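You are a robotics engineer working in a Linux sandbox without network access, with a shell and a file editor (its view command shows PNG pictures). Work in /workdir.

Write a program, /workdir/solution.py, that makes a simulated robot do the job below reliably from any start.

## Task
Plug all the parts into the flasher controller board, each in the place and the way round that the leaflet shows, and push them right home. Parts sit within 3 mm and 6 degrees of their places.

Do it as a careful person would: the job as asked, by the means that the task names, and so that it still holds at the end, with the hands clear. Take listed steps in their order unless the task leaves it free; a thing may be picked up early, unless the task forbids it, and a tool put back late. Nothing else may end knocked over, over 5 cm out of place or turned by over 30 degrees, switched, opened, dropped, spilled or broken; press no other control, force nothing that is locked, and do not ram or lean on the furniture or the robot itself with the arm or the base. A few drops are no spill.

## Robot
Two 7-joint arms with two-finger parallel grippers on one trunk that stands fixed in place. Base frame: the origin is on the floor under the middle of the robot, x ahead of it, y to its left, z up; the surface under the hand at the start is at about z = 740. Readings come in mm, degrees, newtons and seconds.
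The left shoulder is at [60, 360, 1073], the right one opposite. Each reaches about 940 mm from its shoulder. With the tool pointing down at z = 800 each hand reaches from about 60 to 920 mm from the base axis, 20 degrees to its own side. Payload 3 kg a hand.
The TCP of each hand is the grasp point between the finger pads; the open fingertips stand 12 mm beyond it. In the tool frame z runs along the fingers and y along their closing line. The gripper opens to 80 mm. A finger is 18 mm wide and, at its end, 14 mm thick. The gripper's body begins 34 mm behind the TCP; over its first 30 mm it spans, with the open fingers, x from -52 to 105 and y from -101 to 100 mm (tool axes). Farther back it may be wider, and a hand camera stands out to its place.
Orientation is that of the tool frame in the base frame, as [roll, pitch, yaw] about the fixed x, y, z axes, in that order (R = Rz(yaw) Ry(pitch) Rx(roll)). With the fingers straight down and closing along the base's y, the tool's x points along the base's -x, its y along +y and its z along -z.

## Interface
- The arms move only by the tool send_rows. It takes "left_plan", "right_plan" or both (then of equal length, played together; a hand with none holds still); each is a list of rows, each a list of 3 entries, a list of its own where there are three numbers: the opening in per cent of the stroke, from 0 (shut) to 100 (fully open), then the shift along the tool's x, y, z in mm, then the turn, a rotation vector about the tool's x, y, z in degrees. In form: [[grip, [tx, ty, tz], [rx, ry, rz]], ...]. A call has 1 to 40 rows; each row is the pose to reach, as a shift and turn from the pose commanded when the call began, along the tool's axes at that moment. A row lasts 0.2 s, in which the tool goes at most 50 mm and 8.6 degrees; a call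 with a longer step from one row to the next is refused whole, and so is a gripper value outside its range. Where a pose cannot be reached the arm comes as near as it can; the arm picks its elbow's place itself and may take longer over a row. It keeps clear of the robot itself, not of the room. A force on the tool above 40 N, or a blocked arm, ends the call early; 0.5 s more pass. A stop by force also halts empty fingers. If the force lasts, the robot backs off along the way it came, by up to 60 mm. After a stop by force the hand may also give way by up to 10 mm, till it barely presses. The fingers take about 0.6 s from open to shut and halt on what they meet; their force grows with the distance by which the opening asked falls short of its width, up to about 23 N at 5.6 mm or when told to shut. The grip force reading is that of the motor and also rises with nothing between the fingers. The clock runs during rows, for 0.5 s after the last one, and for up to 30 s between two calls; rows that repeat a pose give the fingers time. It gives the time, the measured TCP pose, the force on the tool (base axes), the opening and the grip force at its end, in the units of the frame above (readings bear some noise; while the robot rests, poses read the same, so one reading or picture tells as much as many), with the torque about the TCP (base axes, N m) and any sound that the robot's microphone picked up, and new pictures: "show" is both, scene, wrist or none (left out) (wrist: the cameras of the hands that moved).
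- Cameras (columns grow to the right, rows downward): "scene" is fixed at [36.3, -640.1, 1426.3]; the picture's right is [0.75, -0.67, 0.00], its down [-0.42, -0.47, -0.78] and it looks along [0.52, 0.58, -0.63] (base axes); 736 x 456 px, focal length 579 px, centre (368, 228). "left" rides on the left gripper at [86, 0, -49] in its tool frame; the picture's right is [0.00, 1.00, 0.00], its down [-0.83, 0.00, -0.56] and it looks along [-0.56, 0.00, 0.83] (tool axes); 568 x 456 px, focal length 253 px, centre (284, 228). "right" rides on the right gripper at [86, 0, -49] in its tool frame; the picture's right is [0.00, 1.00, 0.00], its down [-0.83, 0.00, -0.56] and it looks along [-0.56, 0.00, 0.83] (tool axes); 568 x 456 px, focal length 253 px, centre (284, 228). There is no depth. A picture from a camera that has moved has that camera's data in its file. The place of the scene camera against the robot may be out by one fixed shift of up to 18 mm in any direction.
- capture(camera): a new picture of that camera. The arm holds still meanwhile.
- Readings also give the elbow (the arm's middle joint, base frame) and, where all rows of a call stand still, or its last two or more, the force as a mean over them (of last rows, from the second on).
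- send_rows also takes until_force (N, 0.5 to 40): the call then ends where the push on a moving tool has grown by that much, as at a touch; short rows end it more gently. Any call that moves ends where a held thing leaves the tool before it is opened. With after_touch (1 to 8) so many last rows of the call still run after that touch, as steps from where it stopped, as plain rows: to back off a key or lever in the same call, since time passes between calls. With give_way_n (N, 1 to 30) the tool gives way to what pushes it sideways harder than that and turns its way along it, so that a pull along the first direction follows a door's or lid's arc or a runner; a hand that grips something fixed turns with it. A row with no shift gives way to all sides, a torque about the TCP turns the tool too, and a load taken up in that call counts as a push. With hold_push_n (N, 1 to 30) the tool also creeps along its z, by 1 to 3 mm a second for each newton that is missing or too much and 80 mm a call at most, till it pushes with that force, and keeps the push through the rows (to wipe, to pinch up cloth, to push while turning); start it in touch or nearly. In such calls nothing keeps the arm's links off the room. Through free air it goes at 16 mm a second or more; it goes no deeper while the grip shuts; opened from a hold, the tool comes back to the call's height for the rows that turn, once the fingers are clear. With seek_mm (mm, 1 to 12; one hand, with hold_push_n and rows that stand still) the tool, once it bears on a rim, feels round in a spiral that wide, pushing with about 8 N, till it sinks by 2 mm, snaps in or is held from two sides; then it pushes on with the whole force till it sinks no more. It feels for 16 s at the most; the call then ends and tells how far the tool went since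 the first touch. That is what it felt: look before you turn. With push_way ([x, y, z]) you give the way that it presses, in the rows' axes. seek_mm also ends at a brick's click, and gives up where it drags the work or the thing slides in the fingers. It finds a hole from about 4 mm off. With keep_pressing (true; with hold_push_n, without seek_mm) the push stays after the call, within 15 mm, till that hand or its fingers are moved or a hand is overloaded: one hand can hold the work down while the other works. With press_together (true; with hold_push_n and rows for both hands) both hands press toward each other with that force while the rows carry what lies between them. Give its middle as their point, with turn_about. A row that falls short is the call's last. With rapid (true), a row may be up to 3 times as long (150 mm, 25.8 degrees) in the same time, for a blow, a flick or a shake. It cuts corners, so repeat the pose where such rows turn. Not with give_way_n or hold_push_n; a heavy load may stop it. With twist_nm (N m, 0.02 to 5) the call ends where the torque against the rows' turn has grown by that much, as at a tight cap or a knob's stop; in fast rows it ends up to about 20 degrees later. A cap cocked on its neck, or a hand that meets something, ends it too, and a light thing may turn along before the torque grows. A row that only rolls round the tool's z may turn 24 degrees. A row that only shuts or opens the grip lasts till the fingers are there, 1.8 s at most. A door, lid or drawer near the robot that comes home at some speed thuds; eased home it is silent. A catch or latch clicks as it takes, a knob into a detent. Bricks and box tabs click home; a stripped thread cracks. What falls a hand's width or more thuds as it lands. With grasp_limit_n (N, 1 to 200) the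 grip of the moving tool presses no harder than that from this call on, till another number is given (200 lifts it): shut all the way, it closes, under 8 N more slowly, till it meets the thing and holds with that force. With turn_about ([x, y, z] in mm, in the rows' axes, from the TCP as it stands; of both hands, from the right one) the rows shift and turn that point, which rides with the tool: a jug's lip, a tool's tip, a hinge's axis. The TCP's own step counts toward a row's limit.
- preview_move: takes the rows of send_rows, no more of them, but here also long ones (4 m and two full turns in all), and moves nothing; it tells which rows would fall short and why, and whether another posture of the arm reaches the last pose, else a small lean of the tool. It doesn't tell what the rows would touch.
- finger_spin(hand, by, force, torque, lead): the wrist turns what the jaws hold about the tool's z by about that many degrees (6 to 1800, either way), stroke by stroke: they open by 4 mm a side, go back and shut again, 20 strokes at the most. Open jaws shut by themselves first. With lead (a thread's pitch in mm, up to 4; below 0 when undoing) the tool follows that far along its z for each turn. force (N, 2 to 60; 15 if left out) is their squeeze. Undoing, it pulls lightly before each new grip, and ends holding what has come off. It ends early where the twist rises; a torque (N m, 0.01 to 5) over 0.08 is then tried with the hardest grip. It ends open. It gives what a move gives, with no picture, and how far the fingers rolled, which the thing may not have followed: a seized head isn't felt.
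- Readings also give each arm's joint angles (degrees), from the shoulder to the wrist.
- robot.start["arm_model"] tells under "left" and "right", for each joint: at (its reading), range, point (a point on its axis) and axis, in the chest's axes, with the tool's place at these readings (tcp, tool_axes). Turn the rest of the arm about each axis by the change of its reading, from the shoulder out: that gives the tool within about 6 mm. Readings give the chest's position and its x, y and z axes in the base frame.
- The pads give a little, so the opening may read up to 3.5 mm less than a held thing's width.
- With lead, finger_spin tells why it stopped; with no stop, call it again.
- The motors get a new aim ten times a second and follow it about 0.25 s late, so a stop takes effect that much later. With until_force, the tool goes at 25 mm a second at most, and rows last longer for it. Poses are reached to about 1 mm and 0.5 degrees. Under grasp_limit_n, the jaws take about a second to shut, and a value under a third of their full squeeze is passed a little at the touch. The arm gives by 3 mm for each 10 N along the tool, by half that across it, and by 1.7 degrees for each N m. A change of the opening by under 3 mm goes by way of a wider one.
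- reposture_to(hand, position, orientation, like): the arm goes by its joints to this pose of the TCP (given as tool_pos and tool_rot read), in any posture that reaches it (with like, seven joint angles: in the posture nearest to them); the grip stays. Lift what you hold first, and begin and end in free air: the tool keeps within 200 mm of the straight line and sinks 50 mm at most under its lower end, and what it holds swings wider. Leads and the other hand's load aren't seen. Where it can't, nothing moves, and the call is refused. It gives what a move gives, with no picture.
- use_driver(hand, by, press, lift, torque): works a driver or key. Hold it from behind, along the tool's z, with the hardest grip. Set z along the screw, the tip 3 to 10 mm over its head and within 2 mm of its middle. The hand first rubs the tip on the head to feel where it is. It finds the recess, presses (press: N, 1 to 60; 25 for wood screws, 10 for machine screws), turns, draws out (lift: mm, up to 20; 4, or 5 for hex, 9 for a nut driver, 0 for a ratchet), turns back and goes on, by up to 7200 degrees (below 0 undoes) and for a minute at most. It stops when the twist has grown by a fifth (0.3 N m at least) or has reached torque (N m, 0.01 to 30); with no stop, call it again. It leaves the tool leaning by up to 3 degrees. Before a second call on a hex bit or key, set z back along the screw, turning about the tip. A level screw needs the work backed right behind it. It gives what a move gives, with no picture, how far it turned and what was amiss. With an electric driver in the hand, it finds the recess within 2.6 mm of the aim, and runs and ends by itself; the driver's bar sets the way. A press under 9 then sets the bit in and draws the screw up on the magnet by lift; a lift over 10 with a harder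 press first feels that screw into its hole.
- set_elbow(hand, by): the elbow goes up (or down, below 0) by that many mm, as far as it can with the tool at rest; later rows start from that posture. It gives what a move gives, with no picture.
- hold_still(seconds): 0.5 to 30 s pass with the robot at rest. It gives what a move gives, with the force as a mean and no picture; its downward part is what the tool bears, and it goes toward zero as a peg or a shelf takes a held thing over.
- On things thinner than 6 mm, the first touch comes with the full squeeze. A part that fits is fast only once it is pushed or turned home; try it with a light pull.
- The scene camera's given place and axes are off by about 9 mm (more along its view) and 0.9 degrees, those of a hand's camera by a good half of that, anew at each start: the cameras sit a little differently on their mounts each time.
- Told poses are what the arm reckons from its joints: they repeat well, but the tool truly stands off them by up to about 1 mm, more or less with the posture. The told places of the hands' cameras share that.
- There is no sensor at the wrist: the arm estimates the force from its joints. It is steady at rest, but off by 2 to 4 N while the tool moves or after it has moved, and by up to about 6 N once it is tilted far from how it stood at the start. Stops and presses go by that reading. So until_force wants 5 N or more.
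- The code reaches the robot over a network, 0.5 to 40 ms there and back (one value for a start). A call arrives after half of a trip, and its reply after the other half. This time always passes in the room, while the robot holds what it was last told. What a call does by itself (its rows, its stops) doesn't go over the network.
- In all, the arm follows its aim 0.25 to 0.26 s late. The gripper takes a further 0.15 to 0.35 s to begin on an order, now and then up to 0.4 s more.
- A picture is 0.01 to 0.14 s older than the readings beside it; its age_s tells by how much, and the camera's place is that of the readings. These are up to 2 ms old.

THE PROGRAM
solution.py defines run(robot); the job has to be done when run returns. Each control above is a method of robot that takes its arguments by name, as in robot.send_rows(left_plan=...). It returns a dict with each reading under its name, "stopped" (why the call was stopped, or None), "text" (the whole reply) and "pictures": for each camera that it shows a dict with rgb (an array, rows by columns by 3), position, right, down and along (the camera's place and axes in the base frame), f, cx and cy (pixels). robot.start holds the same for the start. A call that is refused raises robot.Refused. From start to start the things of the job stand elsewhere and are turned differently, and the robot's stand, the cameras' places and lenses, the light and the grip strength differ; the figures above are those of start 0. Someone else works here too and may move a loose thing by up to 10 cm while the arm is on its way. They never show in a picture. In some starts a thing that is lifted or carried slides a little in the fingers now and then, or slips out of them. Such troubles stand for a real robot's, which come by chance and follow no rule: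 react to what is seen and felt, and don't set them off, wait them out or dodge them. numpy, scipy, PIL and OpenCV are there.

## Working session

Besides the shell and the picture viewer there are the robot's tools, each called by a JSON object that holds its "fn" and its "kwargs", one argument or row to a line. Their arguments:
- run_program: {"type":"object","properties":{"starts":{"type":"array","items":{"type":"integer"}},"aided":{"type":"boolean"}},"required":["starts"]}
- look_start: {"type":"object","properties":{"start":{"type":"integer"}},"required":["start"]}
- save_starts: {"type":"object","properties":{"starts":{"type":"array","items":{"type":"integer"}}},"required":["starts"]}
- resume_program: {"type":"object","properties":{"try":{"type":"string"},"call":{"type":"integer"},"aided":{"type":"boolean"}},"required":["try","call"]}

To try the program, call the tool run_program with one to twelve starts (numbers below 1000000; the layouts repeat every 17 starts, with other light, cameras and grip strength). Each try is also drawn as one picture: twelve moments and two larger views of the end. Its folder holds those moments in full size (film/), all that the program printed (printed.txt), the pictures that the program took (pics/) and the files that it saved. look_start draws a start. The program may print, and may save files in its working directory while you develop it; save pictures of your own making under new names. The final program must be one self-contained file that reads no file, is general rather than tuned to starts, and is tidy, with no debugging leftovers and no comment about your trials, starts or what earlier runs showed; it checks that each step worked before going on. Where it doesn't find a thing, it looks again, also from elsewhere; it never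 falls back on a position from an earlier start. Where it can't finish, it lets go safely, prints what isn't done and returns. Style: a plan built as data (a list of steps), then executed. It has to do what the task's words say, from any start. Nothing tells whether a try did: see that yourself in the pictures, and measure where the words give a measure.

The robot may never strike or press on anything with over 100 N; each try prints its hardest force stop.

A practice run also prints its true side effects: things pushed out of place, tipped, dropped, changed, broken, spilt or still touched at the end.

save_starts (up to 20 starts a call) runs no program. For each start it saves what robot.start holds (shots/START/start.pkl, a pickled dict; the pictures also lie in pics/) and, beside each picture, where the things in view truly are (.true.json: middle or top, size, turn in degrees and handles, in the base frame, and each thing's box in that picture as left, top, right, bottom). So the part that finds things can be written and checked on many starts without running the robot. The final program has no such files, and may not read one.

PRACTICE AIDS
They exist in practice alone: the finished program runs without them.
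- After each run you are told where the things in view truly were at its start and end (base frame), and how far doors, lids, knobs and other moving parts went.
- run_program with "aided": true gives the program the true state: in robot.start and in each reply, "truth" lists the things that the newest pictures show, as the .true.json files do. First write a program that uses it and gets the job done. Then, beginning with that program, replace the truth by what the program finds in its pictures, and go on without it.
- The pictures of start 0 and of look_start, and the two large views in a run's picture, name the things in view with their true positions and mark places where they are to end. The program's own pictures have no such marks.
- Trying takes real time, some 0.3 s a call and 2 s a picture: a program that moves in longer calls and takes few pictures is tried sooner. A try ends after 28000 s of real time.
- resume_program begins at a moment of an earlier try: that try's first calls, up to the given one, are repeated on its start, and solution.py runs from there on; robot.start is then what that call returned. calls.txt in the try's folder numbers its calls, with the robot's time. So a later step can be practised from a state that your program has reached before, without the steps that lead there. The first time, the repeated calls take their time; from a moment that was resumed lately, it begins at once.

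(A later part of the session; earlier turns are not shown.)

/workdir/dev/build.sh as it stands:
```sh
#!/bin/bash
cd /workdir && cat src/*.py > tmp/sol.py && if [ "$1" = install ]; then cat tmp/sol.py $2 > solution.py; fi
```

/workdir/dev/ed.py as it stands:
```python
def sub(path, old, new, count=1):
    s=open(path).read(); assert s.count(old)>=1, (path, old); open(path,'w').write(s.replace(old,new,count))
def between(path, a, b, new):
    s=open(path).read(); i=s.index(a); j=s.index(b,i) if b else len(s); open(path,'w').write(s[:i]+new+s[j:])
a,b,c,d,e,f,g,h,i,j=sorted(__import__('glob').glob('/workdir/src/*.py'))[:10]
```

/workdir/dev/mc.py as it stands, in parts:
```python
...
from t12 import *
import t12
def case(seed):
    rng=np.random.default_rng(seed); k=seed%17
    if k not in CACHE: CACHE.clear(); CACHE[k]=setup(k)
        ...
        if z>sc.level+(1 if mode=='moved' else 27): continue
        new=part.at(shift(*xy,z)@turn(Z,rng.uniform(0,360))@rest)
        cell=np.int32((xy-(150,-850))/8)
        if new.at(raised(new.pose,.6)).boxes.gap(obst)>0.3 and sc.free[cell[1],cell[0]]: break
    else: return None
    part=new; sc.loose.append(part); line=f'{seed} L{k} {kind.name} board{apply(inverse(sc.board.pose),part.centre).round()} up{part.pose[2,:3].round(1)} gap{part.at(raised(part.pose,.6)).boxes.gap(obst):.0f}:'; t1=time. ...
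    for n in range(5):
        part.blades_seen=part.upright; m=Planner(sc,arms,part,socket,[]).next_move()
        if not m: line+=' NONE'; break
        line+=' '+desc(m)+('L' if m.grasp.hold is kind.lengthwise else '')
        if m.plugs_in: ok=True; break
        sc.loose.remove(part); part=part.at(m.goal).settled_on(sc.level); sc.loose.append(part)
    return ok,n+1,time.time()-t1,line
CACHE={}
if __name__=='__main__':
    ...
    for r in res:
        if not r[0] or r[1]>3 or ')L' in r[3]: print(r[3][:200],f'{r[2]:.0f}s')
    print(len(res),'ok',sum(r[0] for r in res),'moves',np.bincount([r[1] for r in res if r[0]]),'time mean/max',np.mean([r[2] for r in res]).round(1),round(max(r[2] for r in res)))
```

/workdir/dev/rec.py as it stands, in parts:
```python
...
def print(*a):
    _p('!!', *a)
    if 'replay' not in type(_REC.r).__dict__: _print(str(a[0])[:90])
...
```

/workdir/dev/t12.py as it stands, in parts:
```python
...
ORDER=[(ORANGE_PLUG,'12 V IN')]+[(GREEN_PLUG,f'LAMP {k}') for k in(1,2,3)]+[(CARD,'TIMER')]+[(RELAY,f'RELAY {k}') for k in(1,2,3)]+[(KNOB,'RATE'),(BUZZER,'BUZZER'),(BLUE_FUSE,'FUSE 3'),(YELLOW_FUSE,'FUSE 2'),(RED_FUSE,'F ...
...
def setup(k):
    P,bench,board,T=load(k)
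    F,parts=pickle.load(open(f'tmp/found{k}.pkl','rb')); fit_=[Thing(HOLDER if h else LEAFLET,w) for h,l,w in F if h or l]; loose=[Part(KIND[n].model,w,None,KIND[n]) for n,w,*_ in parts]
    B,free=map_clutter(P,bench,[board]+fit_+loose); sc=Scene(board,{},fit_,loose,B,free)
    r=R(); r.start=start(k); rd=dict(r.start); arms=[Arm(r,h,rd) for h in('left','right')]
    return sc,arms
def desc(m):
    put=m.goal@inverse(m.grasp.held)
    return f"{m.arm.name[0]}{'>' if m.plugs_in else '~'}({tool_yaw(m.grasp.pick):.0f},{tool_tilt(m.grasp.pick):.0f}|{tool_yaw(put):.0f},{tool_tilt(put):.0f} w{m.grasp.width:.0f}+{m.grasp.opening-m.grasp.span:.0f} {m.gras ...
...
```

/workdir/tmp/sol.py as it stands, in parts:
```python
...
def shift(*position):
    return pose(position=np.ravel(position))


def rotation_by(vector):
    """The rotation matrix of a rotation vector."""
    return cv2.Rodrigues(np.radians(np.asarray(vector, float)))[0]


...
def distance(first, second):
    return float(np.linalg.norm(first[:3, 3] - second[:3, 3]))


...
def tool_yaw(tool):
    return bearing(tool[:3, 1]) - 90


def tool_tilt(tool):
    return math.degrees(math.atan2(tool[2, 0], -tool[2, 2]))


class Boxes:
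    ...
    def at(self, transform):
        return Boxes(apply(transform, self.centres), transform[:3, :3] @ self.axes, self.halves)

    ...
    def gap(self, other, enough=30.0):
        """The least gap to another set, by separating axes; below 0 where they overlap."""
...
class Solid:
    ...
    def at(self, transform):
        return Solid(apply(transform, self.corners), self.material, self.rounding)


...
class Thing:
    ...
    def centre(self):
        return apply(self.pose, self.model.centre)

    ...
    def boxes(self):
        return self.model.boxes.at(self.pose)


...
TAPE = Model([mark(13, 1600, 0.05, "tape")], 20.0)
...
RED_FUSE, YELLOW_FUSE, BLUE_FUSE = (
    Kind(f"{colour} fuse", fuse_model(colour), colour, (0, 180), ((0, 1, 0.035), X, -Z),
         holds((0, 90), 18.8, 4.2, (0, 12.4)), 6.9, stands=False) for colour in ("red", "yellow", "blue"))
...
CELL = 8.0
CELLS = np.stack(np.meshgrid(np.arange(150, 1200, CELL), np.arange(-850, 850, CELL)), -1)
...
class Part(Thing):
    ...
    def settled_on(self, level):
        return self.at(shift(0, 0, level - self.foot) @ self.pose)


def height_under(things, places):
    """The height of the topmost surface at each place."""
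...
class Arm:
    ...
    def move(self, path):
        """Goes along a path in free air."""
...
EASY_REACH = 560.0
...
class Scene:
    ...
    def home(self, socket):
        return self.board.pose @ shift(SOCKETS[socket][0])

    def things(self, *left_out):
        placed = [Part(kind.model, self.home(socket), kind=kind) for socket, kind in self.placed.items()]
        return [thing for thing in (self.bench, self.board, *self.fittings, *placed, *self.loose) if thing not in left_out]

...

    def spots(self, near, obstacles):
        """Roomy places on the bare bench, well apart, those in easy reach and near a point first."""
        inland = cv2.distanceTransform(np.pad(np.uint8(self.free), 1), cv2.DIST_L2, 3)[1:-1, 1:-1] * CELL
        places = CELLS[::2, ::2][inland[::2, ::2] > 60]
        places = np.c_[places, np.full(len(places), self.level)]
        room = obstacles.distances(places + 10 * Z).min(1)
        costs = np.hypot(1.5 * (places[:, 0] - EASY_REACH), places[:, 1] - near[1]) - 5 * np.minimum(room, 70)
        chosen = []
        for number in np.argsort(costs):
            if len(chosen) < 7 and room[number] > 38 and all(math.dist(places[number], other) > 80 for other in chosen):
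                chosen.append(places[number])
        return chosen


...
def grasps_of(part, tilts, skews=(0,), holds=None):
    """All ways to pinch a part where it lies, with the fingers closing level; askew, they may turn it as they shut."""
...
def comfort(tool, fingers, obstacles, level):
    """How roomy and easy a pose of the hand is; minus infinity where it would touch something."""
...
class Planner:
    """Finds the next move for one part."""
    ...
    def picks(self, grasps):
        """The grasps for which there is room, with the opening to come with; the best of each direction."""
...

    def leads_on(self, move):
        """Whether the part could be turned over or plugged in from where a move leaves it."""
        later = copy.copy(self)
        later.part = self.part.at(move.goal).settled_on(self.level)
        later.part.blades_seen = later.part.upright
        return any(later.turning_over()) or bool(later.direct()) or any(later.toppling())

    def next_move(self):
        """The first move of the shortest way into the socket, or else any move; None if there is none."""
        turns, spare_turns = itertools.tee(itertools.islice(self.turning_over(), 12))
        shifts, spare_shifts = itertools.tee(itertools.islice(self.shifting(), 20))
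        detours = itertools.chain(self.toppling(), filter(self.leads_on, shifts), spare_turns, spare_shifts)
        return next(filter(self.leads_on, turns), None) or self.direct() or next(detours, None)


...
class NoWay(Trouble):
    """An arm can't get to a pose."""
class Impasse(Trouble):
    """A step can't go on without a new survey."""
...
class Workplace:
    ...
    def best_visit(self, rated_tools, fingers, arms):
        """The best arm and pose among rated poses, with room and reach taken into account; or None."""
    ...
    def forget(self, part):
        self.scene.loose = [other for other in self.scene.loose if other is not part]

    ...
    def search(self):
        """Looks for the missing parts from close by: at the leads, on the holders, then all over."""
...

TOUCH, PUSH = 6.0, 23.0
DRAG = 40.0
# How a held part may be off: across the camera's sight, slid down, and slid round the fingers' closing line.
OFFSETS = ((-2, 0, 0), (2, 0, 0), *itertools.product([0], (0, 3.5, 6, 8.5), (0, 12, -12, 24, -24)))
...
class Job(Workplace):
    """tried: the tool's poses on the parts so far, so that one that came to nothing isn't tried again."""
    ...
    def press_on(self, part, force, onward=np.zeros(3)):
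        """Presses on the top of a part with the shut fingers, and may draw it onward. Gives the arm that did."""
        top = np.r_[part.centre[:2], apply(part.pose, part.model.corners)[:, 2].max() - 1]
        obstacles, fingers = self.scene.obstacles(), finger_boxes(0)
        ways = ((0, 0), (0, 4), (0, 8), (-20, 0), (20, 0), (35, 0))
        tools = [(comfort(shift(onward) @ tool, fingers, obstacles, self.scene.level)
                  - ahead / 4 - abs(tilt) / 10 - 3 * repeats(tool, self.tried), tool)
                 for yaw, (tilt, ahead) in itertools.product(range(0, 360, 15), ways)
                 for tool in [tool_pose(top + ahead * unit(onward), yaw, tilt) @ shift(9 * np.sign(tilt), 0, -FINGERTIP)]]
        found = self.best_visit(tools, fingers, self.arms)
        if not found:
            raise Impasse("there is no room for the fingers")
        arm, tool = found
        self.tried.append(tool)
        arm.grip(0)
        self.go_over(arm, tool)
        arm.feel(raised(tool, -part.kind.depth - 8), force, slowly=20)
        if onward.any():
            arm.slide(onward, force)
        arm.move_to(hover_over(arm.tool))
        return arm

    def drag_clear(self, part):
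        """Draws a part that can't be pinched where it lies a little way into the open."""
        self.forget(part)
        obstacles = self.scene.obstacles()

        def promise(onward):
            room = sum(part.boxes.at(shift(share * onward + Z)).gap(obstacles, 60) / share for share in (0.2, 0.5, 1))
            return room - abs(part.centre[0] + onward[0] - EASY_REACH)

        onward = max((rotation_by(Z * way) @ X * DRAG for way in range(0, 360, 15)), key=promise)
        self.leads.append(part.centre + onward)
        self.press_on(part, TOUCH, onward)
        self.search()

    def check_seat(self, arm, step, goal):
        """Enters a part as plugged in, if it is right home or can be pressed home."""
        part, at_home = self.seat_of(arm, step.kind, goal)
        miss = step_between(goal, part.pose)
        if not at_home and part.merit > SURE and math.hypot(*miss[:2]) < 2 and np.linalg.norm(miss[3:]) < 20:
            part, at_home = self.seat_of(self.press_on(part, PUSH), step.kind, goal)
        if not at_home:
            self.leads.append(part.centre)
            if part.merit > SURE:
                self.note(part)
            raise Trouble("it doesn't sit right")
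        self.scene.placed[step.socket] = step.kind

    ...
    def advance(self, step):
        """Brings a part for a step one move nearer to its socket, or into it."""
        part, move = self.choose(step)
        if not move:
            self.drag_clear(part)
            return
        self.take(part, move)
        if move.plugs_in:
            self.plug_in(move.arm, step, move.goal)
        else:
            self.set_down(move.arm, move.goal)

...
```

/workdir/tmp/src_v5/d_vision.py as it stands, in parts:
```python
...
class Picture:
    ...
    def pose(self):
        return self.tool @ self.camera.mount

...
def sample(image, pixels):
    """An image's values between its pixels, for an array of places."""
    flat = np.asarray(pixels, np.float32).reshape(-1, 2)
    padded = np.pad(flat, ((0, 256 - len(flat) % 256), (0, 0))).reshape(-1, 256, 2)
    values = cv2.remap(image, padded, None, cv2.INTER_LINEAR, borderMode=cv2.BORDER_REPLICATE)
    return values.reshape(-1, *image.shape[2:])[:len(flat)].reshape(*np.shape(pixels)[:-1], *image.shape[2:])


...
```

```bash
cd /workdir; sed -n '/^def sample/,/^def /p' src/d_vision.py; cat > dev/e7.py <<'E'
from ed import *
between(h,'    def spots(self','        places = np.c_[places','''    def inland(self, places):
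        """How far places are from the bench's edges and from clutter."""
        cells = cv2.distanceTransform(np.pad(np.uint8(self.free), 1), cv2.DIST_L2, 3)
        return CELL * sample(cells, (places[..., :2] - CELLS[0, 0]) / CELL + 1)

    def spots(self, near, obstacles):
        """Roomy places on the bare bench, well apart, those in easy reach and near a point first."""
        places = CELLS[::2, ::2][self.inland(CELLS[::2, ::2]) > 60]
''')
sub(h,'''    def leads_on(self, move):
        """Whether the part could be turned over or plugged in from where a move leaves it."""
        later = copy.copy(self)
        later.part = self.part.at(move.goal).settled_on(self.level)
        later.part.blades_seen = later.part.upright
''','''    def supposing(self, where):
        """The planner for the part at another pose."""
        later = copy.copy(self)
        later.part = self.part.at(where)
        return later

    def leads_on(self, move):
        """Whether the part could be turned over or plugged in from where a move leaves it."""
        later = self.supposing(self.part.at(move.goal).settled_on(self.level).pose)
        later.part.blades_seen = later.part.upright
''')
s=open(h).read().rstrip('\n')+'''

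    def ease(self):
        """The worth of the best square pinch of the part, or 0 if there is no room for any."""
        grasps = grasps_of(self.part, (-15, 0, 15, 22), holds=[*self.part.kind.holds, self.part.kind.lengthwise])
        return max((grasp.worth for grasp in self.picks(grasps)), default=0)

    def drags(self):
        """Slides that take the part past nothing to where it is easy to pinch, or else has more room; the best first."""
        def room(onward):
            return self.part.boxes.at(shift(onward + Z)).gap(self.obstacles, 30)

        rated_slides, at_first = [], room(0 * X)
        for way in range(0, 360, 20):
            slides = np.outer(np.arange(10, 141, 10), rotation_by(Z * way) @ X)
            slides = list(itertools.takewhile(lambda onward: room(onward) > min(at_first - 0.5, 4), slides))
            eases = [self.supposing(shift(onward) @ self.part.pose).ease() for onward in slides[1::2]]
            for onward, ease, ease_before in zip(slides[1::2], eases, [0] + eases):
                rating = ease + ease_before / 3 + room(onward) / 10 - np.linalg.norm(onward) / 30
                if self.scene.inland((self.part.centre + onward)[None])[0] > 25:
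                    rated_slides.append((rating - abs(self.part.centre[0] + onward[0] - EASY_REACH) / 100, onward))
        return [onward for _, onward in sorted(rated_slides, key=lambda pair: -pair[0])]
'''
open(h,'w').write(s)
sub(j,'''TOUCH, PUSH = 6.0, 23.0
DRAG = 40.0
''','''TOUCH, DRAG, PUSH = 6.0, 9.0, 23.0
''')
sub(j,'raise Impasse("there is no room for the fingers")','raise NoWay("there is no room for the fingers")')
between(j,'    def drag_clear(','    def check_seat(','''    def drag_clear(self, part, step):
        """Draws a part that can't be pinched where it lies into the open, and looks for it there."""
        drags = Planner(self.scene, self.arms, part, step.socket, self.tried).drags()
        self.forget(part)
        for onward in drags[:12]:
            with contextlib.suppress(NoWay):
                self.press_on(part, DRAG, onward)
                self.leads += [part.centre + onward, part.centre]
                return self.search()
        raise Impasse("there is no room for the fingers")

''')
sub(j,"self.drag_clear(part)\n","self.drag_clear(part, step)\n")
sub(j,'''        tools = [(comfort(shift(onward) @ tool, fingers, obstacles, self.scene.level)
                  - ahead / 4''','''        tools = [(min(comfort(shift(share * onward) @ tool, fingers, obstacles, self.scene.level) for share in (0.3, 0.6, 1))
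                  - ahead / 4''')
E
cd dev; python3 e7.py; cd ..; cat > dev/u7.py <<'E'
from t12 import *
import types
def drag(sc,arms,part,socket,tried):
    """the drag that the job would make: (onward, arm, tool) or None"""
    job=Job.__new__(Job); job.arms=arms; job.scene=copy.copy(sc); job.tried=tried
    D=Planner(sc,arms,part,socket,tried).drags(); job.forget(part)
    class Got(Exception): pass
    def bv(*a):
        r=Job.best_visit(job,*a)
        if r: raise Got(r)
    job.best_visit=bv
    for onward in D[:12]:
        try: job.press_on(part,9,onward)
        except NoWay: continue
        except Got as g: return (onward,*g.args[0])
if __name__=='__main__':
    k=11; sc,arms=setup(k)
    for kind,socket in ORDER[:11]:
        c=[p for p in sc.loose if p.kind is kind]; part=min(c,key=lambda p:distance(p.pose,sc.home(socket))); sc.loose.remove(part); sc.placed[socket]=kind
    part=[p for p in sc.loose if p.kind is YELLOW_FUSE][0]; t0=time.time()
    print(np.round(Planner(sc,arms,part,'FUSE 2',[]).drags()[:6])[:,:2].tolist(),time.time()-t0); t0=time.time()
    o,a,t=drag(sc,arms,part,'FUSE 2',[]); print(o,a.name,tool_yaw(t),tool_tilt(t),time.time()-t0)
    sc.loose.remove(part); part=part.at(shift(o)@part.pose); sc.loose.append(part); print(desc(Planner(sc,arms,part,'FUSE 2',[]).next_move()))
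E
timeout 300 python3 dev/u7.py
```

```text
def sample(image, pixels):
    """An image's values between its pixels, for an array of places."""
    flat = np.asarray(pixels, np.float32).reshape(-1, 2)
    padded = np.pad(flat, ((0, 256 - len(flat) % 256), (0, 0))).reshape(-1, 256, 2)
    values = cv2.remap(image, padded, None, cv2.INTER_LINEAR, borderMode=cv2.BORDER_REPLICATE)
    return values.reshape(-1, *image.shape[2:])[:len(flat)].reshape(*np.shape(pixels)[:-1], *image.shape[2:])


@dataclass
class Edges:
    """Points on the edges that a model shows in a picture, and the way across each in the picture."""
    points: np.ndarray
    pixels: np.ndarray
    across: np.ndarray
    weight: np.ndarray
    inner: np.ndarray
    outer: np.ndarray


def visible_edges(picture, thing, others):
[[-17.0, -98.0], [30.0, -52.0], [24.0, -138.0], [-21.0, -118.0], [-10.0, -59.0], [10.0, -59.0]] 1.541224718093872
[ 30.   -51.96   0.  ] right -195.0 19.999999999999996 1.9072556495666504
r~(37,-15|45,-15 w19+9 17)
```

```bash
cd /workdir; python3 - <<'E'
s=open('dev/mc.py').read()
s=s.replace("import t12\n","import t12\nfrom u7 import drag\n")
s=s.replace("""        if not m: line+=' NONE'; break
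""","""        if not m:
            d=drag(sc,arms,part,socket,[])
            if not d: line+=' NONE'; break
            line+=f' DRAG{d[0][:2].round()}t{tool_tilt(d[2]):.0f}'; sc.loose.remove(part); part=part.at(shift(d[0])@part.pose)
            part=part.settled_on(height_under([t for t in sc.things() if t.model is not TAPE],[part.centre])[0]); sc.loose.append(part); continue
""")
s=s.replace("or ')L' in r[3]","or 'DRAG' in r[3]")
open('dev/mc.py','w').write(s)
E
timeout 575 python3 dev/mc.py slip 0 102
```

```text
18 L1 yellow fuse board[-12. -55.   2.] up[0. 1. 0.] gap0: DRAG[-60.   0.]t-0 l~(6,-0|0,-0 w19+9 19)L r>(90,-30|-180,58 w19+9 11) 3s
2 L2 blue fuse board[-183.   82.  -24.] up[0. 1. 0.] gap1: DRAG[31. 26.]t-0 l>(-114,-30|-180,58 w19+9 12) 4s
20 L3 yellow fuse board[ 10.  95. -24.] up[0. 1. 0.] gap4: DRAG[ 17. -98.]t-0 r~(-238,-0|-0,-0 w19+9 17) r>(-180,45|0,-43 w19+9 13) 3s
77 L9 orange plug board[250. 103. -15.] up[ 0.  0. -1.] gap21: r~(-50,-0|0,-0 w14+9 21) r~(-90,58|-270,-32 w22+9 14) l~(-90,-30|-135,60 w22+9 15) r>(45,-0|-0,0 w22+9 21) 4s
10 L10 blue fuse board[-30. -55.   2.] up[0. 1. 0.] gap1: DRAG[-60.   0.]t-0 r>(-202,45|0,-43 w19+9 13) 2s
79 L11 green plug board[-93.  74.  -9.] up[ 0.  0. -1.] gap1: l~(2,15|0,15 w14+9 19) r~(90,-33|-90,57 w16+9 14) l~(-90,-30|90,60 w16+9 15) l>(-90,-0|-0,-0 w16+9 21) 5s
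96 L11 blue fuse board[-150.  -80.  -24.] up[0. 1. 0.] gap7: DRAG[-38.  14.]t-0 l~(-34,-0|-90,-0 w19+9 18) r>(90,-30|-180,58 w19+9 11) 2s
66 L15 red fuse board[-29. -98. -24.] up[0. 1. 0.] gap5: DRAG[-56.  21.]t-0 l~(-53,-0|0,-0 w19+9 18) r>(0,42|0,-46 w19+9 12) 3s
33 L16 yellow fuse board[ 13. -69. -18.] up[0. 1. 0.] gap1: DRAG[-75.  27.]t-0 l~(33,-0|-135,-0 w19+9 18) l>(-135,45|0,-43 w19+9 13) 4s
92 ok 92 moves [ 0 37 27 26  2] time mean/max 1.9 41
```

```bash
cd /workdir; dev/build.sh install dev/rec.py; python3 -c "import ast;ast.parse(open('solution.py').read())"; cp -r src tmp/src_v6
```

```text
(no output)
```

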